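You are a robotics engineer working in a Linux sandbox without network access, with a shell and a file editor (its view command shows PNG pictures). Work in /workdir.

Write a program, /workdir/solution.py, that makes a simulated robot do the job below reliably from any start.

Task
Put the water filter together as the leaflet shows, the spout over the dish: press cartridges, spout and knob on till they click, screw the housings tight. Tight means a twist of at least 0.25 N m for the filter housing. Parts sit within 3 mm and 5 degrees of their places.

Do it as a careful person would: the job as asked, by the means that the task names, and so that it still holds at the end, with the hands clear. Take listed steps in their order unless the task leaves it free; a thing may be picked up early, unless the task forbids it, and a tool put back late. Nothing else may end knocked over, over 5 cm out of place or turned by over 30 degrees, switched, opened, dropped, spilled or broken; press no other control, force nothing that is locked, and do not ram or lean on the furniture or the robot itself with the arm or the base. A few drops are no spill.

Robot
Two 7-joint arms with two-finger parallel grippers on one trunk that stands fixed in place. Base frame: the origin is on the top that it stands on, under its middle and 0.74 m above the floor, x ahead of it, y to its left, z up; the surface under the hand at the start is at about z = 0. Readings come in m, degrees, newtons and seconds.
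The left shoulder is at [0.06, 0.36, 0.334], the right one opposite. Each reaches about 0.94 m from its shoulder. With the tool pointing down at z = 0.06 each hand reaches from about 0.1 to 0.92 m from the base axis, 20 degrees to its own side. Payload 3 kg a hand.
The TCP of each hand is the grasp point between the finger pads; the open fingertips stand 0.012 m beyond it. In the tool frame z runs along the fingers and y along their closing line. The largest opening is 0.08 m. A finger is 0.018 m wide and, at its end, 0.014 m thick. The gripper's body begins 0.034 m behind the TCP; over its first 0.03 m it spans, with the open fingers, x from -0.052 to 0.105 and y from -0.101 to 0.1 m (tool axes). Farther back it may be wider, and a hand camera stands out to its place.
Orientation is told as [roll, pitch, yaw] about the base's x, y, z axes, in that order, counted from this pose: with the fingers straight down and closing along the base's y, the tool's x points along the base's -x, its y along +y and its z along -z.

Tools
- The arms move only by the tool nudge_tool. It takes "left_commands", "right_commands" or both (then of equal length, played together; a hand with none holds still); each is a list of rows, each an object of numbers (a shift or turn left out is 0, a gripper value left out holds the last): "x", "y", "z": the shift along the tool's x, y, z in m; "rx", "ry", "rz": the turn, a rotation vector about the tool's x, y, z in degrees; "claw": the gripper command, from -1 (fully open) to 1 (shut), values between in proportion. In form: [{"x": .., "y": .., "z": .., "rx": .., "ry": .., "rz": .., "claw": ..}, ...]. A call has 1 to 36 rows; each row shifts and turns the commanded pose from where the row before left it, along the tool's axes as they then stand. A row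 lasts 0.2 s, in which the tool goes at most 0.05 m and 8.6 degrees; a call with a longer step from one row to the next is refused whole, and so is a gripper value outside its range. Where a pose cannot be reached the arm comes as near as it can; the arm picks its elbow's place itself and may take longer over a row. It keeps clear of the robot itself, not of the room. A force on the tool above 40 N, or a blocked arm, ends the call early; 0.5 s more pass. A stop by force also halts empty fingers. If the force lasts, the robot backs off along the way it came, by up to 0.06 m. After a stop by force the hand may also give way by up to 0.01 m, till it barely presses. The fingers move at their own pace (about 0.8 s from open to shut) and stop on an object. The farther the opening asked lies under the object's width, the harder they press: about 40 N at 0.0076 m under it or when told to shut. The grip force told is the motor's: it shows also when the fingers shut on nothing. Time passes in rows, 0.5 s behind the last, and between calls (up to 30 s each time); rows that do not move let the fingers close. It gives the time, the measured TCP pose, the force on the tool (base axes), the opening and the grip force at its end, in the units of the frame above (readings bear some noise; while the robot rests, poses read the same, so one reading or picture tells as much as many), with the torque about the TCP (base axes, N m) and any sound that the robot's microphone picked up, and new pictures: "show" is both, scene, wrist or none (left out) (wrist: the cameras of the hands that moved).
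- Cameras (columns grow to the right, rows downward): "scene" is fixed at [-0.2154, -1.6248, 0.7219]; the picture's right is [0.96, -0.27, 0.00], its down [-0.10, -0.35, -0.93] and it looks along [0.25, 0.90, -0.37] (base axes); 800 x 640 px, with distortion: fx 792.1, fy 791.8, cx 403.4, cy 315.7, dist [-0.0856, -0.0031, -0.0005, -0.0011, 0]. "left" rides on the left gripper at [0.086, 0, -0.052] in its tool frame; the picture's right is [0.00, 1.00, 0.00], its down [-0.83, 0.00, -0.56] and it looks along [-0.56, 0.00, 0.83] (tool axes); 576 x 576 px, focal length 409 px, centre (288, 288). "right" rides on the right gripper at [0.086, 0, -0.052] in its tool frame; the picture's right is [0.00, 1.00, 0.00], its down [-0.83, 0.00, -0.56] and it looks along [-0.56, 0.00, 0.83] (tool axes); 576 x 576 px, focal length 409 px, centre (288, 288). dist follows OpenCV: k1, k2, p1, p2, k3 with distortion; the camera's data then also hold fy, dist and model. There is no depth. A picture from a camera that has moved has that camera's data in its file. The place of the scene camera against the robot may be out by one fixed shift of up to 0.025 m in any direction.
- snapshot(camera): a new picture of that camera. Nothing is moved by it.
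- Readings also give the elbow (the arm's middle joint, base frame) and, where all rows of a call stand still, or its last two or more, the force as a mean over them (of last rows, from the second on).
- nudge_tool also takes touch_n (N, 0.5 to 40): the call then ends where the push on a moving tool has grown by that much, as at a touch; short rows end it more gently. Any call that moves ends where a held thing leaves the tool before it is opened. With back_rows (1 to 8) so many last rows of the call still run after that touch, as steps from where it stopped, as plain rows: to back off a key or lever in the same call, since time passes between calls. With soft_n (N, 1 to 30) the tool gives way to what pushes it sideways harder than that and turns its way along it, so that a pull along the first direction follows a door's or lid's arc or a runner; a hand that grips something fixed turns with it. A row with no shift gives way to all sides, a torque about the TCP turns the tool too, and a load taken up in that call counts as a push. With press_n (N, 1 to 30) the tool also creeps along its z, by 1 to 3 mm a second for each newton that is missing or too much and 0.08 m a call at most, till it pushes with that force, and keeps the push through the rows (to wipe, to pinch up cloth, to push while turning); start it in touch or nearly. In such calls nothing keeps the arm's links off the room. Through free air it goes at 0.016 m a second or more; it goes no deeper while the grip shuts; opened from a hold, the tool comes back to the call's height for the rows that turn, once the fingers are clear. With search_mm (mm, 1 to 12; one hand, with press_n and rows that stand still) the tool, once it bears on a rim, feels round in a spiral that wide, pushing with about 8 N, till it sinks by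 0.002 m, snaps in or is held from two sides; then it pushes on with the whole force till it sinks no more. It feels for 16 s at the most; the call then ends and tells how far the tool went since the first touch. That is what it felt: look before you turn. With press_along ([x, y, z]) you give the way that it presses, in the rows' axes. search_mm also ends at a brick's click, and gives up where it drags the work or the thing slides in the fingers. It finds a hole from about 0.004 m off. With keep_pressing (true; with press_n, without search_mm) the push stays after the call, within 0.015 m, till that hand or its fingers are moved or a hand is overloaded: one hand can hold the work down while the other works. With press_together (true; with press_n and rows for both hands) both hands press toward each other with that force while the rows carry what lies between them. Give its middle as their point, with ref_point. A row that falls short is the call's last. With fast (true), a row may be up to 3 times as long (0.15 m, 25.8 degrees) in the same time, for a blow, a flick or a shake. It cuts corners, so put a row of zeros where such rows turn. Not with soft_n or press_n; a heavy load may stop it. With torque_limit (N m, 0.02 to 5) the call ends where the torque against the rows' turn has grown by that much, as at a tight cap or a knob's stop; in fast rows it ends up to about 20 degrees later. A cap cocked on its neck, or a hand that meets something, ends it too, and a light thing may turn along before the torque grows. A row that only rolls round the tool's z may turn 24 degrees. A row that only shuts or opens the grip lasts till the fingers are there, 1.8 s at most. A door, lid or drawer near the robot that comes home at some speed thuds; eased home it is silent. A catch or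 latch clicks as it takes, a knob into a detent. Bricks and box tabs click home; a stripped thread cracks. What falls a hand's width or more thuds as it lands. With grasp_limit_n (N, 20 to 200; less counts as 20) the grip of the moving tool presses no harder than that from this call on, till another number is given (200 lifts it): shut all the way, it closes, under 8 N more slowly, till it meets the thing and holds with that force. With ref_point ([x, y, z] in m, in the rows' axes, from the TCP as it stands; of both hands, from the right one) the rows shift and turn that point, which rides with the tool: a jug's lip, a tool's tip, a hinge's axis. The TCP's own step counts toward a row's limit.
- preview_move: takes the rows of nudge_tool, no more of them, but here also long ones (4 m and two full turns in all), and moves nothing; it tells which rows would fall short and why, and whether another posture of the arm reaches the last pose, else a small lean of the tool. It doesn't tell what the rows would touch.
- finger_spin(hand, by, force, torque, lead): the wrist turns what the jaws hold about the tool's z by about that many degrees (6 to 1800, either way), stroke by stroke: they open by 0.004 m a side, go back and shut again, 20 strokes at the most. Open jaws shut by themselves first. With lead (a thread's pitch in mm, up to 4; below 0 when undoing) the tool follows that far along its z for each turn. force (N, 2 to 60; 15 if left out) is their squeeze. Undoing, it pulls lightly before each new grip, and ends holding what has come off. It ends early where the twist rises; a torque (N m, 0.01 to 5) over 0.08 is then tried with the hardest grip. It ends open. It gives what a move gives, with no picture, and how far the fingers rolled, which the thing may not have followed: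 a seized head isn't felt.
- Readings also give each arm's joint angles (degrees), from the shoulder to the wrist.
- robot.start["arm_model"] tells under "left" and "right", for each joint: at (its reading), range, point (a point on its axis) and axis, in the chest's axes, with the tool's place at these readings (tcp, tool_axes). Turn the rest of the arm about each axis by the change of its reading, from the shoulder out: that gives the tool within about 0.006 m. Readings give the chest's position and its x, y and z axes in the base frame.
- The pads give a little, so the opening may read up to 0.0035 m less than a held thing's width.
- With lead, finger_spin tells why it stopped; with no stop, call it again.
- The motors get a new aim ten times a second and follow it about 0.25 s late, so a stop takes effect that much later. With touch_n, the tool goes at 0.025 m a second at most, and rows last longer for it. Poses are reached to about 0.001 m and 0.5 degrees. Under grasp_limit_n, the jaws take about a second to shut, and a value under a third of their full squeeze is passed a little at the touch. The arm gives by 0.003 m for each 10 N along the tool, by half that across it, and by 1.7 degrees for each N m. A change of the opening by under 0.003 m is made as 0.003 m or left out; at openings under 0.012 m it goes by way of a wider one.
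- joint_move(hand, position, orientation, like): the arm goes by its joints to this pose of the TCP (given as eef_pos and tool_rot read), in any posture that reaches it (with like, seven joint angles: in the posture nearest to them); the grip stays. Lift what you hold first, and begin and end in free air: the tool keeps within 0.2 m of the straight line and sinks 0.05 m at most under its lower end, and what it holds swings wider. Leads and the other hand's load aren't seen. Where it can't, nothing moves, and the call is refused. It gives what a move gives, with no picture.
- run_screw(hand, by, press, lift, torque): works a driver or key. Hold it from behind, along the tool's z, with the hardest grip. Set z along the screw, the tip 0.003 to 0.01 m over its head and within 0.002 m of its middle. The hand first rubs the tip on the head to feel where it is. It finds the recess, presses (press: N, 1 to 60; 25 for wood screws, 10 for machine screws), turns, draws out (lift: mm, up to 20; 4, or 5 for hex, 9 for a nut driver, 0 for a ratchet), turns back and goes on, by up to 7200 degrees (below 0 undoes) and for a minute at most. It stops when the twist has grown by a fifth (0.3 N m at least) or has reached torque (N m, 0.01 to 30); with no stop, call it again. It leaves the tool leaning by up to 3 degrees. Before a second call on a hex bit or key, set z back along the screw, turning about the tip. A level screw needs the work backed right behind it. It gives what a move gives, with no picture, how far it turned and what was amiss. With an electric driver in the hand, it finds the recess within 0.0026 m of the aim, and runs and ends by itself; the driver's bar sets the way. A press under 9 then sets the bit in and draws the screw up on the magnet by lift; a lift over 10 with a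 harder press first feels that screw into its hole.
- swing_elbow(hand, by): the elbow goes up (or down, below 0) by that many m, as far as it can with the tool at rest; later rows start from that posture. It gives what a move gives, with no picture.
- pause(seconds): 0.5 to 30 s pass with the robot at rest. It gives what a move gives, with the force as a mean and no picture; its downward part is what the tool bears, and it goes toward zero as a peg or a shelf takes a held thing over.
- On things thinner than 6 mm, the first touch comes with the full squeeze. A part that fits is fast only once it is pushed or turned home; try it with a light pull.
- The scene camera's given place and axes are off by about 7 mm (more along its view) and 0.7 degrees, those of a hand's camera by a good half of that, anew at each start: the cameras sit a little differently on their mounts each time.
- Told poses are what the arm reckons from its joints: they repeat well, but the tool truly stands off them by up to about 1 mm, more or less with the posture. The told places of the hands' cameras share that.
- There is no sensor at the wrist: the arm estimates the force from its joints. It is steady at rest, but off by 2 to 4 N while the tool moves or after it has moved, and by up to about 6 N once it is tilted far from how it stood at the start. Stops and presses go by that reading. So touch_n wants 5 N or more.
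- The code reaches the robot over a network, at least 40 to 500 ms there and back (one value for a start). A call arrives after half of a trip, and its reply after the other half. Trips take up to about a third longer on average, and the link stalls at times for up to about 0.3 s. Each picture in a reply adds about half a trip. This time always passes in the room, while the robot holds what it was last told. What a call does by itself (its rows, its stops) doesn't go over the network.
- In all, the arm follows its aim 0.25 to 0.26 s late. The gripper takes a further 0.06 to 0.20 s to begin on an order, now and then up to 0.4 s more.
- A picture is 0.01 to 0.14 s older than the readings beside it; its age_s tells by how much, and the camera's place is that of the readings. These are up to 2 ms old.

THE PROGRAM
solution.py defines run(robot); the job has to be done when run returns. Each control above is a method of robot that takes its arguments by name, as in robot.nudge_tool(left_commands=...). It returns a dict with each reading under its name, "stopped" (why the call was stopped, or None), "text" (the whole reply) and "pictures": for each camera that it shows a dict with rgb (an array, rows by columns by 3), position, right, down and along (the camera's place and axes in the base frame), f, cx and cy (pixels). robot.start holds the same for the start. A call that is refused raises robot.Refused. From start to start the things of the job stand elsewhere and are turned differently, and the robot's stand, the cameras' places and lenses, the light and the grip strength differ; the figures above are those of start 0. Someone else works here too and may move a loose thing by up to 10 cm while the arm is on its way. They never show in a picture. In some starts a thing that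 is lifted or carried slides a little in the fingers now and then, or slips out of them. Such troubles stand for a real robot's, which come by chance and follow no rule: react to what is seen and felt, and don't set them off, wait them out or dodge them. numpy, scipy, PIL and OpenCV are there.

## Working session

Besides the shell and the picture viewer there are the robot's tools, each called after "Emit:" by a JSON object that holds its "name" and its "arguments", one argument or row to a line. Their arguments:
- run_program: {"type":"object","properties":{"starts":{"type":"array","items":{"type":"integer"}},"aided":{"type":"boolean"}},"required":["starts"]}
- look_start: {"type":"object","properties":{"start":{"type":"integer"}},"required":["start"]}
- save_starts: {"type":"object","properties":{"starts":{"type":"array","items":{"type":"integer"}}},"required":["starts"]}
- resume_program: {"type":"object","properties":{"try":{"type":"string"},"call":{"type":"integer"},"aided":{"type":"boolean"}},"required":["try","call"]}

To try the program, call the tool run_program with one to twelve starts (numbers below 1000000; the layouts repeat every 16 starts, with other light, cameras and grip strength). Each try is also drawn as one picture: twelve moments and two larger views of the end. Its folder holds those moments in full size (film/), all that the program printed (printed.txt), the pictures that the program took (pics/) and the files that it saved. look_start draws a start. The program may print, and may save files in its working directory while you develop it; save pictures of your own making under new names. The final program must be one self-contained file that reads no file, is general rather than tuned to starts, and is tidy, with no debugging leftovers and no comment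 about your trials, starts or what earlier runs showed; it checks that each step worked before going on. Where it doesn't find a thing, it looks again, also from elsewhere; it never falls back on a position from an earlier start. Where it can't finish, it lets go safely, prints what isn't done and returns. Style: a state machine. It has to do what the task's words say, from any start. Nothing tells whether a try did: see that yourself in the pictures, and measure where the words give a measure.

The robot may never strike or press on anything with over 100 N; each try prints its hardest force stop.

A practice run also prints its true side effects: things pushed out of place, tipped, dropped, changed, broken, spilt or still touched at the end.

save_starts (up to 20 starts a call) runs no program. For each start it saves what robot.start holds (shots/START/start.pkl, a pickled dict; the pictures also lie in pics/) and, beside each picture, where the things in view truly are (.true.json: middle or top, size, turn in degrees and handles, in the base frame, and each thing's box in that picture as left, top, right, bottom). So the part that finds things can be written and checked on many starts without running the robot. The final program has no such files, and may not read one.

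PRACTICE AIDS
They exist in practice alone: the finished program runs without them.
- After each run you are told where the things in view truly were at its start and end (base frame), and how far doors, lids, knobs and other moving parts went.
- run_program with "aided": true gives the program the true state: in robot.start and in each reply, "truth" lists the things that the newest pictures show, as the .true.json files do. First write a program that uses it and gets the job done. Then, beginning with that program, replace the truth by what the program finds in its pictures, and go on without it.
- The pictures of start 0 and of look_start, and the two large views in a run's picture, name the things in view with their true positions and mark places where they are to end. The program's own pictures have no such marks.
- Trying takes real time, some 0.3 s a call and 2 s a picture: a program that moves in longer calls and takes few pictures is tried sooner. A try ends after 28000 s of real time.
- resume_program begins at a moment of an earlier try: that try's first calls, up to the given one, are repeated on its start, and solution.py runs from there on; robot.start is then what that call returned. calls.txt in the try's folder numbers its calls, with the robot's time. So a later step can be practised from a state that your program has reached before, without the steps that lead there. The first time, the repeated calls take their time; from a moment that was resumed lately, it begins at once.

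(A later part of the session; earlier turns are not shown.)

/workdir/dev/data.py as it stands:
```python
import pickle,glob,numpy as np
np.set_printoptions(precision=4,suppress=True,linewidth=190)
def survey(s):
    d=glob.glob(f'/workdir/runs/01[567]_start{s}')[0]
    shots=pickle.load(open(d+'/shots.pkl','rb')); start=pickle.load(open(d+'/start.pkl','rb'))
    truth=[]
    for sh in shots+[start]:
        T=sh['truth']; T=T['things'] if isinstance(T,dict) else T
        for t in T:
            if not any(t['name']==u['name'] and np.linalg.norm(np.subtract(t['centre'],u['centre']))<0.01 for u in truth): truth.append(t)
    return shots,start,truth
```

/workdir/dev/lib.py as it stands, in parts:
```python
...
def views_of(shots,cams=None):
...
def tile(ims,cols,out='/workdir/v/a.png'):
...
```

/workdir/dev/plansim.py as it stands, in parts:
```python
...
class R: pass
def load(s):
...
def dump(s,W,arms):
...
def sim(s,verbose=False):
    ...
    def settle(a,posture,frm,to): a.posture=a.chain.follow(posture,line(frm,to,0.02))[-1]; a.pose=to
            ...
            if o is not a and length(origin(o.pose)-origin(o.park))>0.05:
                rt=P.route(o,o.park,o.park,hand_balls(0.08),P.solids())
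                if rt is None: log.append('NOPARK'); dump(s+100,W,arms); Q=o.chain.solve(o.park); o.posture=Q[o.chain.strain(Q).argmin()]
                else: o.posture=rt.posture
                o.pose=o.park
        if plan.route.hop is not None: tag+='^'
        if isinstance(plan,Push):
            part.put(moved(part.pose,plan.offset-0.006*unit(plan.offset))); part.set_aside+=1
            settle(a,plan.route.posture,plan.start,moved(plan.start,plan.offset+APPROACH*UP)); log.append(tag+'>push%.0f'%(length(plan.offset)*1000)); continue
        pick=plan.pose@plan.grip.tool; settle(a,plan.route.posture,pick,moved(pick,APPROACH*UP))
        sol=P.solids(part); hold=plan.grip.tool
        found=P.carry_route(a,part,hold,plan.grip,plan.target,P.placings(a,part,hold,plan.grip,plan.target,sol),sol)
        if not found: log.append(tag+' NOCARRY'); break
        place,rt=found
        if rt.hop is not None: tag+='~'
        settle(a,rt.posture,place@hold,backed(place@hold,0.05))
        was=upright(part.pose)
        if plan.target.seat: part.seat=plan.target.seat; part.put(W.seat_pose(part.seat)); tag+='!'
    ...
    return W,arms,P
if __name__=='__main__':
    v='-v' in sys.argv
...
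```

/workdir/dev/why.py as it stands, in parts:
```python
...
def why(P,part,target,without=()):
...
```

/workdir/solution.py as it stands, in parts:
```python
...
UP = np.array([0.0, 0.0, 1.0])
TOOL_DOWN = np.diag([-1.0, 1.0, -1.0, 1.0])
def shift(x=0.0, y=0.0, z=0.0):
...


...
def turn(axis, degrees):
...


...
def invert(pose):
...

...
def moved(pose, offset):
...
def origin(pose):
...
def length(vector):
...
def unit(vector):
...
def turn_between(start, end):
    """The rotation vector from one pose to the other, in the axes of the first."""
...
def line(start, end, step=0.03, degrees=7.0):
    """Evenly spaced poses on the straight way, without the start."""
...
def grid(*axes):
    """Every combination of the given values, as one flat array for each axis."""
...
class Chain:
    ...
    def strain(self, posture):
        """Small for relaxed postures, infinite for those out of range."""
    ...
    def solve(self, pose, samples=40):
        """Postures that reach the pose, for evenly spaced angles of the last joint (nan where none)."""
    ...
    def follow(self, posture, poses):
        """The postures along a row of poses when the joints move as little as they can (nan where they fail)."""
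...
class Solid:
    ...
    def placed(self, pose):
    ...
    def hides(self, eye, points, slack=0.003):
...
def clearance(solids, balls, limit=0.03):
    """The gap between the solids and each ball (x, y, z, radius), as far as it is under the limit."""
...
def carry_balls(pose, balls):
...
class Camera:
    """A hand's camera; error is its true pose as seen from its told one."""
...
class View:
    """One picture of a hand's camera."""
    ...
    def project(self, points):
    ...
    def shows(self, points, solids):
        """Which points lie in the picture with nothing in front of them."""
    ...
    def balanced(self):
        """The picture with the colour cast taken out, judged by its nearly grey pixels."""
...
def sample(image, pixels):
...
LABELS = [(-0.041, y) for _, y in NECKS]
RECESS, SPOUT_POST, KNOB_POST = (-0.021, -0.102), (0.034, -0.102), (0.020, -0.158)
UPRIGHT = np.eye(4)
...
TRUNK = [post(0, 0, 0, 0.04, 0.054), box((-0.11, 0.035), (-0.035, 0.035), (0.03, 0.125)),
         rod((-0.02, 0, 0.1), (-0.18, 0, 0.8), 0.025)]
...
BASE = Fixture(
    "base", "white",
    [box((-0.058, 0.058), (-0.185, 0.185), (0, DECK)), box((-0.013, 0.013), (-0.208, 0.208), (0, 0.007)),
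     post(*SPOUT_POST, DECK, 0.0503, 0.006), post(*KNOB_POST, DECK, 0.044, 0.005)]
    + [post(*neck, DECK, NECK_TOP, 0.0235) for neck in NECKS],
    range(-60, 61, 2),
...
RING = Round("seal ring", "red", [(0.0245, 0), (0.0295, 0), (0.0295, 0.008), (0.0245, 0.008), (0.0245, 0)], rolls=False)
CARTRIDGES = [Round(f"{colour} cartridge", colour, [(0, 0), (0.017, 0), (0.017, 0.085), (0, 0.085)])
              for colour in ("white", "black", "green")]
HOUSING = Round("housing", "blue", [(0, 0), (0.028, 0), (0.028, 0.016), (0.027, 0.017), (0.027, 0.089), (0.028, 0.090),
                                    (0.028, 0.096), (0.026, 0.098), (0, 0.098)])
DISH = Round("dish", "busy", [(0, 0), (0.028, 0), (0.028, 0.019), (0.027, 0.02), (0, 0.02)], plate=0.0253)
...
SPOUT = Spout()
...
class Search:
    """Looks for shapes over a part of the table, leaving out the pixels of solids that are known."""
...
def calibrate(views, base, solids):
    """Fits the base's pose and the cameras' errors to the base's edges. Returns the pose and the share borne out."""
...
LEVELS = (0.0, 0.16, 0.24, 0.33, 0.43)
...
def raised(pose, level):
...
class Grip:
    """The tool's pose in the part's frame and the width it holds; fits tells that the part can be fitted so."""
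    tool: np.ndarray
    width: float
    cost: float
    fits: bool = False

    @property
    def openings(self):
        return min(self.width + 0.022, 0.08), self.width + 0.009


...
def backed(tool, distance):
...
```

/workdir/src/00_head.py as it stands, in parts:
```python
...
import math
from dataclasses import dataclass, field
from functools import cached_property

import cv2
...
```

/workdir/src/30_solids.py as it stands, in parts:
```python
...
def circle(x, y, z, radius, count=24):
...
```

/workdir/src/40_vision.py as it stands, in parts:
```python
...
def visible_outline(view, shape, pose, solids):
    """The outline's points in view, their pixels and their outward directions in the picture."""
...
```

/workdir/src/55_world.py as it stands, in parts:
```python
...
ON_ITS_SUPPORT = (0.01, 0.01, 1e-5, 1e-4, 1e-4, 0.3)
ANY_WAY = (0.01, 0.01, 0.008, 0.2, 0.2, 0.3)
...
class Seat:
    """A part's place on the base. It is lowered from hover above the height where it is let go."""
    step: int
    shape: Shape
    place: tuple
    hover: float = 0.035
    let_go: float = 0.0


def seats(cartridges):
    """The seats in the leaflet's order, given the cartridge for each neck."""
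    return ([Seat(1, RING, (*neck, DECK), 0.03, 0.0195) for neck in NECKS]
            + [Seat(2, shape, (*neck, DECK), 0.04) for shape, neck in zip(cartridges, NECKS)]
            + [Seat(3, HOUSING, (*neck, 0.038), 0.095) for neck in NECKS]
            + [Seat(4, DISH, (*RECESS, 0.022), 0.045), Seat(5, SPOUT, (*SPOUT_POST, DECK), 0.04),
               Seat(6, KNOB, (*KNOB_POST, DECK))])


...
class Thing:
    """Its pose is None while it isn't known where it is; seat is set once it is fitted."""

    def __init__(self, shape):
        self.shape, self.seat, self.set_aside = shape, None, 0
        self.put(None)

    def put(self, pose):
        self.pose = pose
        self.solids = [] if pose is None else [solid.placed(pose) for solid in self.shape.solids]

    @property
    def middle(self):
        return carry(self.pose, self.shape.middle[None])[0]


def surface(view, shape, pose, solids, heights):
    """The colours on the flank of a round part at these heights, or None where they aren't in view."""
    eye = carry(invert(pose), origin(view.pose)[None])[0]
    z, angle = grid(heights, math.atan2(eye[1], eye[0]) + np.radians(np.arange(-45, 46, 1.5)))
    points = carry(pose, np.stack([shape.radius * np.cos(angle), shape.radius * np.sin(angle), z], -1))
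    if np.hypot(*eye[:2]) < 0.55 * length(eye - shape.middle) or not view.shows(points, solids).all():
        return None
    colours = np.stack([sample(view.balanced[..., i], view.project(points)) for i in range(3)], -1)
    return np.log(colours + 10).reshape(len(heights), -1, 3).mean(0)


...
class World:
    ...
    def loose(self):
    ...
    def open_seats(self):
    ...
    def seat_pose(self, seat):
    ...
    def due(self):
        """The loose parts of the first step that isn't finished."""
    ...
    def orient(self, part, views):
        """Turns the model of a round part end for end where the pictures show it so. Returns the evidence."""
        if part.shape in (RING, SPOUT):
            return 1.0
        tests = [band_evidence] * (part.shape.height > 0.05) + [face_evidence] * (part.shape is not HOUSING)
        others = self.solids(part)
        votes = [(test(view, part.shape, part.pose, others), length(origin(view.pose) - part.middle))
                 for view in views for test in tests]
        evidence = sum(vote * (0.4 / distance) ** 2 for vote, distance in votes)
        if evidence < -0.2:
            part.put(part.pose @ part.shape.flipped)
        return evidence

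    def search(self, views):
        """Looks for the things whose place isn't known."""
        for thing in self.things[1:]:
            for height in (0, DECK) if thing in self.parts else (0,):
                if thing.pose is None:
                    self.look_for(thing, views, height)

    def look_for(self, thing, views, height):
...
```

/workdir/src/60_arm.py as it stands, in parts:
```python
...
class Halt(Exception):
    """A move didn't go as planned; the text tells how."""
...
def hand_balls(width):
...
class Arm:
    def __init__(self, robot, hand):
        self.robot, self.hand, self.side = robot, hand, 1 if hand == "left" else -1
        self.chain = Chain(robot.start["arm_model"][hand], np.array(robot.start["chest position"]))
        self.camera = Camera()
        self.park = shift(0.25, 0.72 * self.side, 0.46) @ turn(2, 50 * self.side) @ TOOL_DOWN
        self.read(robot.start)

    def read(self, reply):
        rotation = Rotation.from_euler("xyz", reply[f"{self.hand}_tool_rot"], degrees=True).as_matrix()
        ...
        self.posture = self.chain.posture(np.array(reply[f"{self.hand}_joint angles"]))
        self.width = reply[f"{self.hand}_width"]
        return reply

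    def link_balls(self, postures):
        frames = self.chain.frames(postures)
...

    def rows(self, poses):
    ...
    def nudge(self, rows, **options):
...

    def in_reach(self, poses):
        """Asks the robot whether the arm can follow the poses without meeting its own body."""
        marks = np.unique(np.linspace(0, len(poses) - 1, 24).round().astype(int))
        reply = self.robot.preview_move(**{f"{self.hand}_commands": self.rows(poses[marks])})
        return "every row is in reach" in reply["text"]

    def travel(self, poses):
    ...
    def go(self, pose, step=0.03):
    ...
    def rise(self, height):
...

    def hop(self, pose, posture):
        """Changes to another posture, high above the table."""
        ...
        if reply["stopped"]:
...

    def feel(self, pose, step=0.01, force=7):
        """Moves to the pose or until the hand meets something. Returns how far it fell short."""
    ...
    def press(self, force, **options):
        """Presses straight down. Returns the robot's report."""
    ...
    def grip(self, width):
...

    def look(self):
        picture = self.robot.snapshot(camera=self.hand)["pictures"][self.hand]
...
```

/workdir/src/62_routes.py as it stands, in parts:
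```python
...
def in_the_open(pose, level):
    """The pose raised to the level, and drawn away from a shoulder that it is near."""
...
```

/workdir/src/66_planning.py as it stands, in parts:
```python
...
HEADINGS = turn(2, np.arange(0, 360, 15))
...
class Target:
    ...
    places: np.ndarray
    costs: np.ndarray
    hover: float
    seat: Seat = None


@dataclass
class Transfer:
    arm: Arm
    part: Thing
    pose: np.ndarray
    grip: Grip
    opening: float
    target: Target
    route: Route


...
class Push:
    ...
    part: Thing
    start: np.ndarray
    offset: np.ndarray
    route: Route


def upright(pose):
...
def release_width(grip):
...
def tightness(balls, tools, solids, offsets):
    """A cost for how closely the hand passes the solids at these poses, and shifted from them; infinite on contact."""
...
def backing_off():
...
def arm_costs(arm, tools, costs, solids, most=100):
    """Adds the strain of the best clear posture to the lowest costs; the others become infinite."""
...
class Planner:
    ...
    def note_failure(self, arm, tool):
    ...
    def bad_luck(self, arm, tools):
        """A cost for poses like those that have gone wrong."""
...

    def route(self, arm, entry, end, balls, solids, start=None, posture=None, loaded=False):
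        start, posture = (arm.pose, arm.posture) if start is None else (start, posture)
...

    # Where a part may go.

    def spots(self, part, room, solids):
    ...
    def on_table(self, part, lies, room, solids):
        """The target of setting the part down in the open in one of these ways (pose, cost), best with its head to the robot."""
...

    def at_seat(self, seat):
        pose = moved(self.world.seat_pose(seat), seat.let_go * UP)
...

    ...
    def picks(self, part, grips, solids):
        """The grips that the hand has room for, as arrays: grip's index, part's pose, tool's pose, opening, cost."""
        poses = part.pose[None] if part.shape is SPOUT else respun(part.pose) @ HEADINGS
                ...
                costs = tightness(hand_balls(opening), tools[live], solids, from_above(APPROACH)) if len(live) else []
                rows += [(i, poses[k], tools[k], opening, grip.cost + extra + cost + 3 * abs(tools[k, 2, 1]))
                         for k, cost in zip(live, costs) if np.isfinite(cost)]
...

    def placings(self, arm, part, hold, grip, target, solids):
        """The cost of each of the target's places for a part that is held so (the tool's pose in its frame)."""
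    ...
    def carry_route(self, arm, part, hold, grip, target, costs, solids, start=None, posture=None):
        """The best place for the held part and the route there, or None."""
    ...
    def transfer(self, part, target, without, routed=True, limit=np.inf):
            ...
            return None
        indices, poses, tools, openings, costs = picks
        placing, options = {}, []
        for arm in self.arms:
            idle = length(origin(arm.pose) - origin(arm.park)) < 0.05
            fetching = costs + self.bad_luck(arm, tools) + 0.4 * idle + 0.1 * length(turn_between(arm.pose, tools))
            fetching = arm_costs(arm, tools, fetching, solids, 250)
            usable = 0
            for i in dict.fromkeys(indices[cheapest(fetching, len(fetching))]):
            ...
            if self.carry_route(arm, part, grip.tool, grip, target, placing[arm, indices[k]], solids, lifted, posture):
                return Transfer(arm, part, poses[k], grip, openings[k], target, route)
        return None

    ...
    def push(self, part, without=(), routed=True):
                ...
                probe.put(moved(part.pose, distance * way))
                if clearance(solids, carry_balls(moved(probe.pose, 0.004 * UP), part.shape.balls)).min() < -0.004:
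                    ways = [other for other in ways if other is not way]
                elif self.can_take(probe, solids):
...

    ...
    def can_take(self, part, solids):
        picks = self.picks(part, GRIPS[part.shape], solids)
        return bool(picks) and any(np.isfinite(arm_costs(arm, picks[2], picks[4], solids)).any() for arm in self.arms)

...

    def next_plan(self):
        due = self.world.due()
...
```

```bash
cd /workdir && python3 - <<'E'
p='src/66_planning.py'; s=open(p).read()
s=s.replace('''                if clearance(solids, carry_balls(moved(probe.pose, 0.004 * UP), part.shape.balls)).min() < -0.004:
''','''                blocked = clearance(solids, carry_balls(moved(probe.pose, 0.004 * UP), part.shape.balls)).min() < -0.004
                if blocked or probe.middle[0] < 0.08 or abs(probe.middle[1] - self.world.base.middle[1]) > 0.52:
''')
s=s.replace('''    # Where a part may go.
''','''    def viewpoint(self, arms, point, distance, leans, taken=()):
        """An arm and its route to a clear view of the point, from another side than the views already taken; or None."""
        solids = self.solids()
        rotations = np.concatenate([HEADINGS[::2] @ turn(1, lean) @ TOOL_DOWN for lean in leans])
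        cameras = moved(rotations @ shift(*origin(Camera.MOUNT)), 0 * point) @ invert(shift(*origin(Camera.MOUNT))) @ Camera.MOUNT
        eyes = point - distance * cameras[:, :3, 2]
        tools = moved(rotations, eyes - origin(cameras))
        hidden = [any(solid.hides(eye, point[None], 0.06)[0] for solid in solids) for eye in eyes]
        costs = 5.0 * np.array(hidden) + 5 * tightness(hand_balls(0.08) + [0, 0, 0, 0.015], tools, solids, backing_off())
        for view in taken:
            costs += 4 * np.exp(-(length(turn_between(view.tool, tools)) / 1.0) ** 2)
        options = [(cost, arm, tool) for arm in arms for cost, tool in zip(arm_costs(
            arm, tools, costs + self.effort(arm, tools), solids), tools) if np.isfinite(cost)]
        for _, arm, tool in sorted(options, key=lambda option: option[0])[:10]:
            route = self.route(arm, tool, tool, hand_balls(arm.width), solids)
            if route:
                return arm, route
        return None

    # Where a part may go.
''')
s=s.replace("        cameras = moved(rotations @ shift(*origin(Camera.MOUNT)), 0 * point) @ invert(shift(*origin(Camera.MOUNT))) @ Camera.MOUNT\n","        cameras = rotations @ Camera.MOUNT\n")
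s=s.replace('''            idle = length(origin(arm.pose) - origin(arm.park)) < 0.05
            fetching = costs + self.bad_luck(arm, tools) + 0.4 * idle + 0.1 * length(turn_between(arm.pose, tools))
            fetching = arm_costs(arm, tools, fetching, solids, 250)
''','''            fetching = arm_costs(arm, tools, costs + self.effort(arm, tools), solids, 250)
''')
s=s.replace('''    def route(self,''','''    def effort(self, arm, tools):
        return self.bad_luck(arm, tools) + 0.4 * arm.parked + 0.1 * length(turn_between(arm.pose, tools))

    def route(self,''',1)
open(p,'w').write(s)

p='src/60_arm.py'; s=open(p).read()
s=s.replace('''    def link_balls(''','''    @property
    def parked(self):
        return length(origin(self.pose) - origin(self.park)) < 0.05

    def link_balls(''',1)
s=s.replace('''        self.width = reply[f"{self.hand}_width"]
''','''        self.width = reply[f"{self.hand}_width"]
        self.clicks += "snap" in reply.get("text", "")
''').replace("        self.camera = Camera()\n","        self.camera, self.clicks = Camera(), 0\n")
s=s.replace('''    def hop(self''','''    def follow(self, route, *onward):
        """Takes the route, after making sure that the arm can go on to the poses behind it."""
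        for leg in route.legs:
            last = leg is route.legs[-1]
            if last and route.hop is not None:
                self.hop(self.chain.tool(route.hop), route.hop)
            if not self.in_reach(leg, *onward * last):
                raise Halt("the way is out of reach")
            self.travel(leg)

    def hop(self''')
s=s.replace("def in_reach(self, poses):","def in_reach(self, poses, *onward):").replace("self.rows(poses[marks])})","self.rows(np.array([*poses[marks], *onward]))})")
s=s.replace('''    def look(self):''','''    def holds(self, width):
        return self.width > 0.002 and abs(self.width - width) < 0.0045

    def look(self):''')
open(p,'w').write(s)

p='src/55_world.py'; s=open(p).read()
s=s.replace('''    hover: float = 0.035
    let_go: float = 0.0
''','''    hover: float
    entered: float
    let_go: float = 0.0
''').replace('''"""A part's place on the base. It is lowered from hover above the height where it is let go."""''','''"""A part's place on the base.

    The part is lowered from hover above the height where it is let go, and has
    passed every rim that it could stick on once it is less than entered above it.
    """''')
s=s.replace("DECK), 0.03, 0.0195)","DECK), 0.03, 0.002, 0.0195)").replace("(*neck, DECK), 0.04) for shape","(*neck, DECK), 0.04, 0.0145) for shape").replace("0.038), 0.095)","0.038), 0.095, 0.0115)")
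s=s.replace("0.022), 0.045)","0.022), 0.045, 0.004)").replace("(*SPOUT_POST, DECK), 0.04)","(*SPOUT_POST, DECK), 0.04, 0.012)").replace("(*KNOB_POST, DECK))]","(*KNOB_POST, DECK), 0.035, 0.008)]")
s=s.replace('''    def search(self, views):
        """Looks for the things whose place isn't known."""
        for thing in self.things[1:]:
            for height in (0, DECK) if thing in self.parts else (0,):
                if thing.pose is None:
                    self.look_for(thing, views, height)
''','''    def find_base(self, views):
        """Finds the base, and with it how the cameras sit."""
        guesses = Search(views, TRUNK, (0.15, -0.45), (0.7, 0.45), 0.005).guesses(BASE, shift(), BASE.lies[0][1], 1)
        pose, support = calibrate(views, guesses[0][1], TRUNK)
        self.base.put(pose if support > 0.3 else None)

    def read_labels(self, views):
        """Gives each neck the cartridge that has its label's colour."""
        colours = []
        for x, y in LABELS:
            points = carry(self.base.pose, np.stack(grid(x + np.array([-0.004, 0.004]), y + np.linspace(-0.018, 0.018, 5), [DECK]), -1))
            colours.append(np.median(np.vstack(
                [colours_at(view, points[view.shows(points, self.solids(self.base))]) for view in views]), 0))
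        order = max(itertools.permutations(CARTRIDGES), key=lambda shapes: sum(
            colour @ shape.mix for colour, shape in zip(colours, shapes)))
        self.seats = seats(order)

    def search(self, views):
        """Looks for the things whose place isn't known."""
        for thing in self.things[1:]:
            for height in (0, DECK) if thing in self.parts else (0,):
                if thing.pose is None:
                    self.look_for(thing, views, height)
                    if thing.pose is not None and thing in self.parts:
                        self.orient(thing, views)
''')
s=s.replace('''def surface(view''','''def colours_at(view, points):
    return np.stack([sample(view.balanced[..., i], view.project(points)) for i in range(3)], -1)


def surface(view''',1)
s=s.replace('''    colours = np.stack([sample(view.balanced[..., i], view.project(points)) for i in range(3)], -1)
    return np.log(colours + 10)''','''    return np.log(colours_at(view, points) + 10)''')
open(p,'w').write(s)
p='src/00_head.py'; s=open(p).read()
s=s.replace("from dataclasses import dataclass, field\n","from dataclasses import dataclass\nfrom enum import Enum, auto\n")
open(p,'w').write(s)
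E
grep -n "Search(" dev/*.py /tmp/*.py 2>/dev/null | head -5
cat > src/70_job.py <<'E'
# ---------------------------------------------------------------------------
# The job, as a state machine. Each state is a method that returns the next state.
# ---------------------------------------------------------------------------
class State(Enum):
    SURVEY = auto()
    CHOOSE = auto()
    APPROACH = auto()
    GRASP = auto()
    PUSH = auto()
    CARRY = auto()
    ALIGN = auto()
    SET_DOWN = auto()
    FIT = auto()
    CHECK = auto()
    LOOK_AGAIN = auto()
    RECOVER = auto()
    LEAVE = auto()
    END = auto()


MOST_SETBACKS, MOST_PLANS = 40, 120
TIGHT = 0.5
IN_HAND = (0.004, 0.002, 0.004, 0.02, 0.1, 0.02)
# Where the left camera stops to see the whole table (x, y, z, heading, lean); the right one mirrors it.
SURVEY_STOPS = ((0.30, 0.62, 0.50, 40, 42), (0.45, 0.36, 0.52, 0, 34), (0.38, 0.22, 0.50, -10, 52), (0.27, 0.08, 0.48, -60, 34),
                (0.42, 0.06, 0.52, -90, 34), (0.38, -0.10, 0.50, -20, 34), (0.40, 0.0, 0.50, 40, 34))


def survey_pose(side, x, y, z, heading, lean):
    rotation = turn(2, side * heading) @ turn(1, lean) @ TOOL_DOWN
    return moved(rotation, [x, side * y, z] - origin(rotation @ Camera.MOUNT))


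def differ(first, second, distance, degrees):
    return length(origin(first) - origin(second)) > distance or np.degrees(length(turn_between(first, second))) > degrees


class Job:
    def __init__(self, robot):
        self.robot, self.world = robot, World()
        self.arms = [Arm(robot, hand) for hand in ("left", "right")]
        self.planner = Planner(self.world, self.arms)
        self.arm = self.plan = self.hold = self.place = self.goal = self.last_seen = None
        self.setbacks = self.plans = self.dead_ends = 0

    def run(self):
        state = State.SURVEY
        while state is not State.END:
            try:
                state = getattr(self, state.name.lower())()
            except (Halt, self.robot.Refused) as trouble:
                state = self.setback(trouble, State.END if state is State.LEAVE else State.RECOVER)
            if self.setbacks > MOST_SETBACKS and state is not State.END:
                state = State.LEAVE
        for seat in self.world.open_seats():
            print(f"Not done: a {seat.shape.name} isn't fitted.")

    def setback(self, trouble, state):
        self.setbacks += 1
        print(f"Setback: {trouble}")
        return state

    # Moving and looking.

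    def send_home(self, arm):
        if arm.parked:
            return
        self.arm = arm
        route = self.planner.route(arm, arm.park, arm.park, hand_balls(arm.width), self.planner.solids())
        if route:
            arm.follow(route)
        else:
            arm.go(in_the_open(arm.pose, LEVELS[-2]))
            arm.hop(arm.park, arm.easiest(arm.park))

    def call_on(self, arm):
        """Gives the table to this arm."""
        for other in self.arms:
            if other is not arm:
                self.send_home(other)
        self.arm = arm

    def look_at(self, point, distance, count, leans=(0, 17, 34), arms=None):
        """Pictures of a point from several sides."""
        views = []
        for _ in range(count):
            found = self.planner.viewpoint(arms or self.arms, point, distance, leans, views)
            if found:
                arm, route = found
                self.call_on(arm)
                self.goal = route.legs[-1][-1]
                arm.follow(route)
                views.append(arm.look())
        return views

    def sweep(self, offset):
        """Pictures of the whole table from high above it."""
        views = []
        for arm in self.arms:
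            self.call_on(arm)
            self.send_home(arm)
            arm.grip(0.08)
            if arm.chain.strain(arm.posture) > 1.0:
                arm.hop(arm.park, arm.easiest(arm.park))
            for stop in SURVEY_STOPS:
                arm.go(moved(survey_pose(arm.side, *stop), offset), 0.045)
                views.append(arm.look())
        return views

    def lose(self, part, trouble):
        self.last_seen = part.middle
        part.seat = None
        part.put(None)
        return self.setback(f"the {part.shape.name} {trouble}", State.LOOK_AGAIN)

    # The states.

    def survey(self):
        """Finds the base, the cameras' errors and all that is loose."""
        world, first = self.world, self.world.base.pose is None
        if first:
            for arm in self.arms:
                arm.go(raised(arm.pose, arm.park[2, 3]), 0.045)
        views = self.sweep(0.02 * (self.dead_ends % 3) * np.array([1, 0, 1]))
        if first:
            world.find_base(views)
            if world.base.pose is None:
                return self.dead_end("the base isn't found")
        for thing in world.things[1:]:
            if thing.seat is None:
                thing.put(None)
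        world.search(views)
        if first:
            world.read_labels(views)
            for arm in self.arms[::-1]:
                views += self.look_at(carry(world.base.pose, np.array([[0, 0.03, DECK]]))[0], 0.22, 3, (0,), [arm])
            world.base.put(calibrate(views, world.base.pose, world.solids(world.base))[0])
            for thing in world.things[1:]:
                if thing.pose is not None:
                    thing.put(world.settle(thing, thing.pose, views)[0])
        return State.CHOOSE

    def dead_end(self, trouble):
        self.dead_ends += 1
        self.planner.failures.clear()
        return self.setback(trouble, State.SURVEY if self.dead_ends < 4 else State.LEAVE)

    def choose(self):
        world = self.world
        self.plans += 1
        if not world.open_seats() or self.plans > MOST_PLANS:
            return State.LEAVE
        if not world.due():
            return self.dead_end(f"no {world.open_seats()[0].shape.name} is found")
        self.plan = self.planner.next_plan()
        if self.plan is None:
            return self.dead_end(f"there is no way to the {world.due()[0].shape.name}")
        return State.APPROACH

    def approach(self):
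        """Brings the hand over the part and makes sure that it still lies as planned."""
        plan, world = self.plan, self.world
        arm, part = plan.arm, plan.part
        self.call_on(arm)
        self.goal = plan.tool
        arm.grip(plan.opening)
        arm.follow(plan.route, plan.tool)
        view = arm.look()
        pose, support = world.fit(part, part.pose, [view])
        if support < 0.3:
            return self.lose(part, "isn't where it was")
        self.goal = pose @ invert(part.pose) @ plan.tool
        part.put(pose)
        if world.orient(part, [view]) < -0.2 or differ(self.goal, plan.tool, 0.006, 6):
            return State.CHOOSE
        arm.go(moved(self.goal, APPROACH * UP))
        if arm.feel(self.goal) > 0.003:
            raise Halt("the fingers met something")
        return State.PUSH if isinstance(plan, Push) else State.GRASP

    def grasp(self):
        arm, plan = self.arm, self.plan
        arm.grip(0)
        if not arm.holds(plan.grip.width):
            raise Halt(f"the {plan.part.shape.name} isn't in the fingers")
        self.hold = plan.grip.tool
        arm.go(moved(self.goal, APPROACH * UP), 0.015)
        return State.CARRY

    def push(self):
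        arm, plan = self.arm, self.plan
        start, way = origin(arm.pose), unit(plan.offset)
        plan.part.set_aside += 1
        arm.feel(moved(self.goal, plan.offset), force=10)
        plan.part.put(moved(plan.part.pose, origin(arm.pose) - start - 0.006 * way))
        arm.go(moved(arm.pose, -0.008 * way))
        arm.rise(APPROACH)
        self.last_seen = plan.part.middle
        plan.part.put(None)
        return State.LOOK_AGAIN

    def carry(self):
        arm, plan, planner = self.arm, self.plan, self.planner
        solids = planner.solids(plan.part)
        for target in planner.fallbacks(plan.part, plan.target, solids):
            costs = planner.placings(arm, plan.part, self.hold, plan.grip, target, solids)
            found = planner.carry_route(arm, plan.part, self.hold, plan.grip, target, costs, solids)
            if found:
                plan.target, (self.place, route) = target, found
                self.goal = self.place @ self.hold
                arm.follow(route, self.goal)
                return State.ALIGN
        raise Halt(f"there is no way on with the {plan.part.shape.name}")

    def align(self):
        """Sees how the part sits in the fingers, and where its seat is in the same picture."""
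        arm, part, seat, world = self.arm, self.plan.part, self.plan.target.seat, self.world
        if not arm.holds(self.plan.grip.width):
            raise Halt(f"the {part.shape.name} has left the fingers")
        view, planned = arm.look(), self.goal
        pose, support = fit(part.shape, arm.pose @ invert(self.hold), [view], [], IN_HAND, arm.pose)
        if support > 0.3:
            self.hold = invert(pose) @ arm.pose
        self.goal = self.place @ self.hold
        if differ(self.goal, planned, 0.012, 8):
            return self.setback(f"the {part.shape.name} has slid in the fingers", State.CARRY)
        if seat is None:
            return State.SET_DOWN
        blockers = world.solids(part) + [solid.placed(pose) for solid in part.shape.solids]
        base, support = fit(BASE, world.base.pose, [view], blockers, (0.001, 0.001, 0.001, 1e-3, 1e-3, 0.003), search=0.003)
        if support > 0.4:
            self.goal = moved(self.goal, origin(base @ shift(*seat.place)) - origin(world.seat_pose(seat)))
        return State.FIT

    def set_down(self):
        arm, part = self.arm, self.plan.part
        arm.go(moved(self.goal, 0.02 * UP))
        short = arm.feel(moved(self.goal, -0.006 * UP), 0.002, 5) - 0.006
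        if short > 0.008:
            raise Halt("the place isn't free")
        part.set_aside += upright(part.pose) == upright(self.place)
        part.put(self.place)
        self.let_go()
        return State.CHECK

    def let_go(self):
        self.hold = None
        self.arm.grip(release_width(self.plan.grip))
        self.arm.go(backed(self.arm.pose, RETREAT), 0.015)

    def fit(self):
        arm, part, seat = self.arm, self.plan.part, self.plan.target.seat
        clicks = arm.clicks
        arm.go(moved(self.goal, seat.hover * UP))
        arm.feel(moved(self.goal, -0.002 * (part.shape is not RING) * UP), 0.003, 6)
        if self.height() > seat.entered and part.shape is not RING:
            arm.press(10, search_mm=4)
        if self.height() > seat.entered:
            raise Halt(f"the {part.shape.name} doesn't go onto its seat")
        if part.shape is HOUSING:
            self.screw_tight()
        elif part.shape not in (RING, DISH):
            self.press_home(clicks)
        part.seat = seat
        part.put(moved(self.place, -seat.let_go * UP))
        self.let_go()
        return State.CHECK

    def height(self):
        """How far the held part still is above its goal."""
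        return self.arm.pose[2, 3] - self.goal[2, 3]

    def press_home(self, clicks):
        arm = self.arm
        for force in (15, 22, 30, 30):
            if arm.clicks == clicks:
                arm.press(force)
        if arm.clicks == clicks:
            arm.nudge(arm.rows(line(arm.pose, moved(arm.pose, -0.016 * UP), 0.0005)))
        if arm.clicks == clicks:
            raise Halt(f"the {self.plan.part.shape.name} doesn't click")

    def screw_tight(self):
        arm = self.arm
        for _ in range(3):
            reply = arm.read(self.robot.finger_spin(hand=arm.hand, by=1100, force=15, torque=TIGHT, lead=3))
            if "rose to the torque" in reply["text"]:
                return
        raise Halt("the housing doesn't get tight")

    def check(self):
        """Looks whether the part stays where it was let go."""
        part = self.plan.part
        pose, support = self.world.fit(part, part.pose, [self.arm.look()], ANY_WAY if part.shape is RING else ON_ITS_SUPPORT)
        if part.seat and part.shape not in (RING, DISH):
            return State.CHOOSE
        if support < 0.3 or part.seat and length(origin(pose) - origin(part.pose)) > 0.004:
            return self.lose(part, "isn't where it was put")
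        if not part.seat:
            part.put(pose)
        return State.CHOOSE

    def look_again(self):
        """Looks for what is missing, first where it was last seen."""
        self.world.search(self.look_at(self.last_seen, 0.36, 3, (17, 34)))
        return State.SURVEY if self.plan.part.pose is None else State.CHOOSE

    def recover(self):
        """Draws the hand back after a move that went wrong."""
        arm = self.arm
        if self.goal is not None:
            self.planner.note_failure(arm, self.goal)
        self.goal = None
        if self.hold is not None and arm.holds(self.plan.grip.width):
            target = self.plan.target
            arm.go(raised(arm.pose, (self.place if self.place is not None else arm.pose)[2, 3] + target.hover + self.hold[2, 3]), 0.015)
            return State.CARRY
        dropped, self.hold = self.hold, None
        if self.plan and arm is self.plan.arm:
            arm.grip(self.plan.opening)
        arm.go(raised(arm.pose, min(arm.pose[2, 3] + APPROACH, 0.25)), 0.015)
        if self.plan is None or self.plan.part.pose is None:
            return State.SURVEY
        if dropped is not None:
            self.plan.part.put(arm.pose @ invert(dropped))
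        if self.plan.part.seat or length(origin(arm.pose) - self.plan.part.middle) > 0.15:
            return State.CHOOSE
        self.last_seen = self.plan.part.middle * [1, 1, 0]
        self.plan.part.put(None)
        return State.LOOK_AGAIN

    def leave(self):
        """Puts down what is still held and takes both hands away."""
        if self.hold is not None:
            self.arm.feel(moved(self.arm.pose, -self.arm.pose[2, 3] * UP))
            self.let_go()
        for arm in self.arms:
            self.send_home(arm)
        return State.END


def run(robot):
    Job(robot).run()
E
python3 - <<'E'
p='/workdir/src/66_planning.py'; s=open(p).read()
s=s.replace('''    arm: Arm
    part: Thing
    pose: np.ndarray
    grip: Grip
    opening: float
''','''    arm: Arm
    part: Thing
    tool: np.ndarray
    grip: Grip
    opening: float
''').replace('''    start: np.ndarray
    offset: np.ndarray
    route: Route
''','''    tool: np.ndarray
    offset: np.ndarray
    route: Route
    opening: float = 0.0
''')
s=s.replace("Transfer(arm, part, poses[k], grip","Transfer(arm, part, tools[k], grip").replace("indices, poses, tools, openings, costs = picks","indices, tools, openings, costs = picks")
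s=s.replace("rows += [(i, poses[k], tools[k], opening","rows += [(i, tools[k], opening").replace("grip's index, part's pose, tool's pose","grip's index, tool's pose").replace("picks[2], picks[4]","picks[1], picks[3]")
s=s.replace('''    def at_seat(self''','''    def fallbacks(self, part, target, solids):
        """The target, then the open table for a part that can't be brought there."""
        yield target
        yield self.on_table(part, [(UPRIGHT, 0)] + [(lie, 1) for lie, _ in part.shape.lies], 0.07, solids)

    def at_seat(self''')
open(p,'w').write(s)
p='/workdir/src/60_arm.py'; s=open(p).read()
s=s.replace('''    def link_balls(''','''    def easiest(self, pose):
        postures = self.chain.solve(pose)
        return postures[self.chain.strain(postures).argmin()]

    def link_balls(''',1)
open(p,'w').write(s)
p='/workdir/dev/plansim.py'; s=open(p).read()
s=s.replace("plan.start","plan.tool").replace("pick=plan.pose@plan.grip.tool;","pick=plan.tool;")
open(p,'w').write(s)
p='/workdir/dev/why.py'; s=open(p).read()
s=s.replace("pk[2]","pk[1]").replace("pk[3]","pk[2]").replace("pk[4]","pk[3]")
open(p,'w').write(s)
E
cat > dev/hooks.py <<'E'
# ---- development hooks ----
import pickle, time, traceback, builtins
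_log=open('log.txt','w'); _J={'n':0,'clock':0,'calls':0,'truth':None,'state':''}
def LOG(*a): _log.write(' '.join(str(x) for x in a)+'\n'); _log.flush()
def mm(v): return '('+' '.join('%.1f'%x for x in np.ravel(v)*1000)+')'
def print(*a): LOG('!!',*a); builtins.print(*[str(x)[:70] for x in a])
_read=Arm.read
def read(self,reply):
    _J['clock']=reply.get('clock',0); t=reply.get('text','')
    if reply.get('stopped') and 'as much as was asked' not in reply['stopped']: LOG('   stopped:',reply['stopped'][:160])
    if 'heard' in t: LOG('   '+t[t.index('heard'):].split('\n')[0][:80])
    _J['last']=reply
    return _read(self,reply)
Arm.read=read
def look(self):
    r=self.robot.snapshot(camera=self.hand); p=r['pictures'][self.hand]; v=View(p,self.camera,self.pose,self.width); v.n=_J['n']=_J['n']+1
    job=_J['job']; T=r.get('truth'); _J['truth']=T['things'] if isinstance(T,dict) else T
    pickle.dump(dict(pic={**p,'rgb':cv2.imencode('.png',np.asarray(p['rgb'],np.uint8))[1]},hand=self.hand,tool=self.pose,width=self.width,error=self.camera.error,state=_J['state'],
        things=[t.pose for t in job.world.things],seats=[None if t.seat is None else job.world.seats.index(t.seat) for t in job.world.things],hold=job.hold,place=job.place,
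        part=job.plan and job.world.things.index(job.plan.part),truth=_J['truth'],arms=[(a.pose,a.posture) for a in job.arms]),open('view%03d.pkl'%v.n,'wb'))
    return v
Arm.look=look
_fit=fit
def fit(shape,pose,views,solids,freedom,frame=None,search=0.006):
    out,sup=_fit(shape,pose,views,solids,freedom,frame,search)
    if _J['state'] in('approach','align','check'):
        F=np.eye(4) if frame is None else frame; c=lambda P: carry(P,shape.middle[None])[0]; tr=''
        if _J['truth'] and shape is not BASE:
            t=min(_J['truth'],key=lambda t: length(np.array(t['centre'])-c(out))); tr='truth-fit '+mm(np.array(t['centre'])-c(out))
        LOG('   v%s fit %s d%s rot%s sup %.2f'%(views[0].n if views else '-',shape.name[:5],mm((c(out)-c(pose))@F[:3,:3]),np.degrees(Rotation.from_matrix(F[:3,:3].T@out[:3,:3]@pose[:3,:3].T@F[:3,:3]).as_rotvec()).round(1),sup),tr)
    return out,sup
def _wrap(cls,name,after):
    f=getattr(cls,name)
    def g(self,*a,**k):
        r=f(self,*a,**k); after(self,r,*a,**k); return r
    setattr(cls,name,g)
_wrap(Arm,'feel',lambda s,r,pose,*a,**k: LOG('   feel off',mm(origin(s.pose)-origin(pose))) if _J['state']!='approach' or r>0.002 else None)
_wrap(Arm,'press',lambda s,r,f,**k: LOG('   press',f,k or '','h %.1f'%(1000*_J['job'].height()),r[-260:].replace('\n',' ') if k else ''))
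_wrap(Arm,'grip',lambda s,r,w: LOG('   width %.4f'%s.width) if w==0 else None)
_wrap(Arm,'hop',lambda s,r,p,q: LOG('   hop err',np.degrees(np.abs(s.posture-q)).max().round()))
_wrap(World,'orient',lambda s,r,p,v: LOG('   orient %s %.2f'%(p.shape.name[:5],r)) if p.shape not in(RING,SPOUT) and (len(v)==1 or abs(r)<1) else None)
_wrap(Job,'screw_tight',lambda s,r: LOG('   screwed h %.1f'%(1000*s.height()),[l for l in _J['last']['text'].split('\n') if 'roll' in l or 'twist' in l][:1]))
def _plan(s,p):
    if p is None: return LOG('NO PLAN')
    d='%s %s at %s'%(p.arm.hand,p.part.shape.name,p.part.middle.round(3))
    if isinstance(p,Push): LOG('PLAN %.0fs push'%_J['clock'],d,p.offset.round(3),p.tool[:3,2].round(2))
    else: LOG('PLAN %.0fs'%_J['clock'],d,'grip z%.0f tilt %.0f'%(p.grip.tool[2,3]*1000,math.degrees(math.acos(np.clip(-p.grip.tool[2,2],-1,1)))),'-> seat' if p.target.seat else '-> up' if upright(p.target.places[0]) else '-> lie')
_wrap(Planner,'next_plan',_plan)
def _surveyed(s,r):
    LOG('SURVEYED',[x.shape.name[:5] for x in s.world.seats[3:6]],'missing',[t.shape.name for t in s.world.things if t.pose is None],'base',None if s.world.base.pose is None else mm(origin(s.world.base.pose)),[mm(origin(a.camera.error)) for a in s.arms])
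_wrap(Job,'survey',_surveyed)
for _s in State:
    if _s is not State.END:
        def _mk(name,f):
            def g(self):
                _J['state']=name
                if name in('recover','look_again','leave','survey'): LOG(name.upper())
                return f(self)
            return g
        setattr(Job,_s.name.lower(),_mk(_s.name.lower(),getattr(Job,_s.name.lower())))
def run(robot):
    _J['job']=job=Job(robot); t=time.time(); pickle.dump({k:v for k,v in robot.start.items() if k!='pictures'},open('start.pkl','wb'))
    try: job.run()
    except Exception: LOG(traceback.format_exc()); builtins.print('CRASH',traceback.format_exc()[-300:])
    LOG('END clock %.0f real %.0f'%(_J['clock'],time.time()-t))
E
cat > dev/build.sh <<'E'
#!/bin/bash
# build.sh [final]
cd /workdir; python3 - "$@" <<'P'
import glob,sys
parts=[open(f).read().rstrip('\n')+'\n' for f in sorted(glob.glob('src/*.py'))]
if 'final' not in sys.argv: parts.append(open('dev/hooks.py').read())
open('solution.py','w').write('\n\n'.join(parts))
P
python3 -m py_compile solution.py
E
chmod +x dev/build.sh; dev/build.sh
cat > /tmp/t.py <<'E'
import sys; sys.path.insert(0,'/workdir/dev')
from lib import *
import time,pickle
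cal=pickle.load(open('/workdir/dev/cal.pkl','rb'))
for s in (16,21,24):
    views,cams=views_of(survey(s)[0]); W=World(); t=time.time(); W.find_base(views); W.read_labels(views); print(origin(W.base.pose),origin(cal[s][0]),[x.shape.name for x in W.seats[3:6]],time.time()-t)
E
python3 /tmp/t.py
```

```text
[ 0.3608 -0.1211 -0.    ] [ 0.3608 -0.1211 -0.    ] ['white cartridge', 'black cartridge', 'green cartridge'] 0.7522668838500977
[ 0.4107  0.1302 -0.    ] [ 0.4108  0.1302 -0.    ] ['white cartridge', 'black cartridge', 'green cartridge'] 0.6008946895599365
[ 0.4094 -0.1201 -0.    ] [ 0.4094 -0.1201 -0.    ] ['white cartridge', 'black cartridge', 'green cartridge'] 0.5992293357849121
```

Emit:
{"name": "run_program", "arguments": {
  "starts": [1],
  "aided": true
}}

```text
start 1: the program ran to its end; ended at 1171 s after 735 calls; force stops 0; side effects: none; picture: runs/019_start1/film.png
truly, at the start (base frame, m): seal ring middle [0.292, 0.124, 0.004], turned 83.0 degrees; seal ring middle [0.157, 0.012, 0.004], turned -34.0 degrees; drip dish middle [0.188, -0.243, 0.01], turned -17.0 degrees; sediment cartridge middle [0.362, 0.441, 0.017], turned -44.0 degrees; filter housing middle [0.54, 0.433, 0.028], turned 37.0 degrees; carbon cartridge middle [0.532, 0.186, 0.017], turned 49.0 degrees; filter housing middle [0.231, 0.337, 0.028], turned -122.0 degrees; mineral cartridge middle [0.513, 0.118, 0.017], turned -173.0 degrees; filter housing middle [0.407, 0.317, 0.028], turned 147.0 degrees; spout middle [0.441, -0.259, 0.016], turned 103.0 degrees; tap knob middle [0.274, 0.018, 0.013], turned 118.0 degrees; leaflet middle [0.669, 0.04, 0.133], turned -90.0 degrees
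truly, at the end (base frame, m): seal ring middle [0.418, 0.085, 0.034], turned 89.0 degrees; seal ring middle [0.417, 0.17, 0.034], turned 0.0 degrees; seal ring middle [0.42, 0.001, 0.049], turned -35.0 degrees; drip dish middle [0.188, -0.243, 0.01], turned -17.0 degrees; sediment cartridge middle [0.362, 0.441, 0.017], turned -44.0 degrees; filter housing middle [0.54, 0.433, 0.028], turned 37.0 degrees; carbon cartridge middle [0.532, 0.186, 0.017], turned 49.0 degrees; filter housing middle [0.231, 0.337, 0.028], turned -122.0 degrees; mineral cartridge middle [0.513, 0.118, 0.017], turned -173.0 degrees; filter housing middle [0.407, 0.317, 0.028], turned 147.0 degrees; spout middle [0.441, -0.259, 0.016], turned 103.0 degrees; tap knob middle [0.274, 0.018, 0.013], turned 118.0 degrees
Setback: the seal ring isn't where it was put
Setback: there is no way to the seal ring
Setback: there is no way to the seal ring
Setback: the arm fell short
Setback: the arm fell short
Setback: the arm fell short
Setback: the arm fell short
Setback: the arm fell short
Setback: the arm fell short
Setback: the arm fell short
Setback: the arm fell short
Setback: the arm fell short
Setback: the arm fell short
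Setback: the arm fell short
Setback: the arm fell short
Setback: the arm fell short
Setback: the arm fell short
Setback: the arm fell short
Setback: the arm fell short
Setback: the arm fell short
Setback: the arm fell short
Setback: the arm fell short
Setback: the arm fell short
Setback: the arm fell short
Setback: the arm fell short
Setback: the arm fell short
Setback: the arm fell short
Setback: the arm fell short
Setback: the arm fell short
Setback: the arm fell short
Setback: the arm fell short
Setback: the arm fell short
Setback: the arm fell short
Setback: the arm fell short
Setback: the arm fell short
Setback: the arm fell short
Setback: the arm fell short
Setback: the arm fell short
Setback: the arm fell short
Setback: the arm fell short
Setback: the arm fell short
Not done: a seal ring isn't fitted.
Not done: a white cartridge isn't fitted.
Not done: a black cartridge isn't fitted.
Not done: a green cartridge isn't fitted.
Not done: a housing isn't fitted.
Not done: a housing isn't fitted.
Not done: a housing isn't fitted.
Not done: a dish isn't fitted.
Not done: a spout isn't fitted.
Not done: a knob isn't fitted.
```

```bash
cd /workdir && cut -c1-200 runs/019_start1/log.txt | head -60; tail -1 runs/019_start1/log.txt
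```

```text
SURVEY
   orient housi -0.63
   orient white -0.98
SURVEYED ['white', 'black', 'green'] missing [] base (410.2 30.0 -0.0) ['(1.7 3.8 2.3)', '(-2.4 -0.2 -2.4)']
PLAN 125s left seal ring at [0.292 0.124 0.004] grip z16 tilt 0 -> seat
   v21 fit seal  d(0.1 -0.5 0.0) rot[-0.  0.  0.] sup 0.97 truth-fit (-0.3 0.8 -0.0)
   width 0.0050
   v22 fit seal  d(-1.7 -0.7 0.3) rot[ 0.4 -0.8 -0. ] sup 0.96 truth-fit (1.9 1.3 0.7)
   v22 fit base d(0.2 -0.6 0.0) rot[0. 0. 0.] sup 0.99 
   feel off (-0.3 0.4 -0.2)
   v23 fit seal  d(-0.1 -0.4 0.4) rot[-1.2  2.4 -0. ] sup 0.86 truth-fit (-0.1 0.4 -0.4)
PLAN 148s left seal ring at [0.157 0.012 0.004] grip z16 tilt 0 -> seat
   v24 fit seal  d(0.3 -0.3 0.0) rot[-0.  0. -0.] sup 0.99 truth-fit (0.1 0.3 -0.0)
   width 0.0050
   v25 fit seal  d(-1.6 -0.8 0.6) rot[ 0.4 -0.8 -0. ] sup 0.97 truth-fit (1.6 0.5 1.3)
   v25 fit base d(0.2 -0.1 -0.2) rot[ 0.  0. -0.] sup 0.95 
   feel off (0.2 -0.2 0.8)
   v26 fit seal  d(1.6 0.4 14.5) rot[-5.5 21.6  0.4] sup 0.93 truth-fit (0.2 0.7 0.5)
!! Setback: the seal ring isn't where it was put
LOOK_AGAIN
PLAN 186s right seal ring at [0.121 0.113 0.004] grip z16 tilt 0 -> seat
   hop err 0.0
   v30 fit seal  d(0.7 -0.2 -0.0) rot[-0.  0.  0.] sup 1.00 truth-fit (-0.6 -0.3 -0.0)
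   width 0.0050
   v31 fit seal  d(-1.3 1.1 1.3) rot[-0.2 -1.4  0. ] sup 0.91 truth-fit (0.1 1.8 1.6)
   v31 fit base d(0.1 0.3 0.2) rot[-0.  0.  0.] sup 0.86 
   feel off (0.0 -0.3 0.1)
   v32 fit seal  d(-0.7 -0.6 -0.1) rot[-2.5  1.3  0. ] sup 0.86 truth-fit (-0.5 0.6 0.1)
NO PLAN
!! Setback: there is no way to the seal ring
SURVEY
   orient housi -0.59
SURVEYED ['white', 'black', 'green'] missing [] base (410.2 30.0 -0.0) ['(1.7 3.8 2.3)', '(-2.4 -0.2 -2.4)']
NO PLAN
!! Setback: there is no way to the seal ring
SURVEY
!! Setback: the arm fell short
RECOVER
SURVEY
   hop err 0.0
!! Setback: the arm fell short
RECOVER
SURVEY
   hop err 0.0
!! Setback: the arm fell short
RECOVER
SURVEY
   hop err 0.0
!! Setback: the arm fell short
RECOVER
SURVEY
   hop err 1.0
!! Setback: the arm fell short
RECOVER
SURVEY
   hop err 1.0
!! Setback: the arm fell short
RECOVER
SURVEY
   hop err 1.0
END clock 1171 real 723
```

```bash
cd /workdir && cat > dev/rv.py <<'E'
import sys; sys.path.insert(0,'/workdir/dev')
from lib import *
import pickle
def rundir(r): return glob.glob(f'/workdir/runs/{r}*')[0]
def getview(r,n):
    d=pickle.load(open(rundir(r)+'/view%03d.pkl'%n,'rb')); p=dict(d['pic']); p['rgb']=cv2.imdecode(p['rgb'],cv2.IMREAD_COLOR)
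    c=Camera(); c.error=d['error']; c.calibrated=True; v=View(p,c,d['tool'],d['width']); v.d=d
    W=World()
    for t,P,k in zip(W.things,d['things'],d['seats']): t.put(P); t.seat=None if k is None else W.seats[k]
    part=None if d['part'] is None else W.things[d['part']]
    if d['hold'] is not None: part.put(d['tool']@invert(d['hold']))
    return v,W,part
def getplanner(r,n):
    v,W,part=getview(r,n)
    class R: start=pickle.load(open(rundir(r)+'/start.pkl','rb'))
    arms=[Arm(R,h) for h in('left','right')]
    for a,(p,q) in zip(arms,v.d['arms']): a.pose,a.posture=p,q
    return v,W,part,arms,Planner(W,arms)
def dots(v,shape,pose,solids,im,col=(0,255,255)):
    for q in visible_outline(v,shape,pose,solids)[1]: cv2.circle(im,tuple(np.round(q*16).astype(int)),12,col,-1,cv2.LINE_AA,4)
if __name__=='__main__':
    ims=[]
    for a in sys.argv[2:]:
        r,n=a.split(':') if ':' in a else (sys.argv[1],a); v,W,part=getview(r,int(n)); im=v.rgb[...,::-1].copy()
        if part is not None and part.pose is not None: dots(v,part.shape,part.pose,W.solids(part),im)
        im=cv2.flip(im,-1) if 0 else im; cv2.putText(im,n+' '+v.d['state'],(5,20),0,0.7,(0,0,255),2); ims.append(im)
    tile(ims,3 if len(ims)!=4 else 2)
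E
python3 dev/rv.py 019 21 25 26
```

```text
(no output)
```

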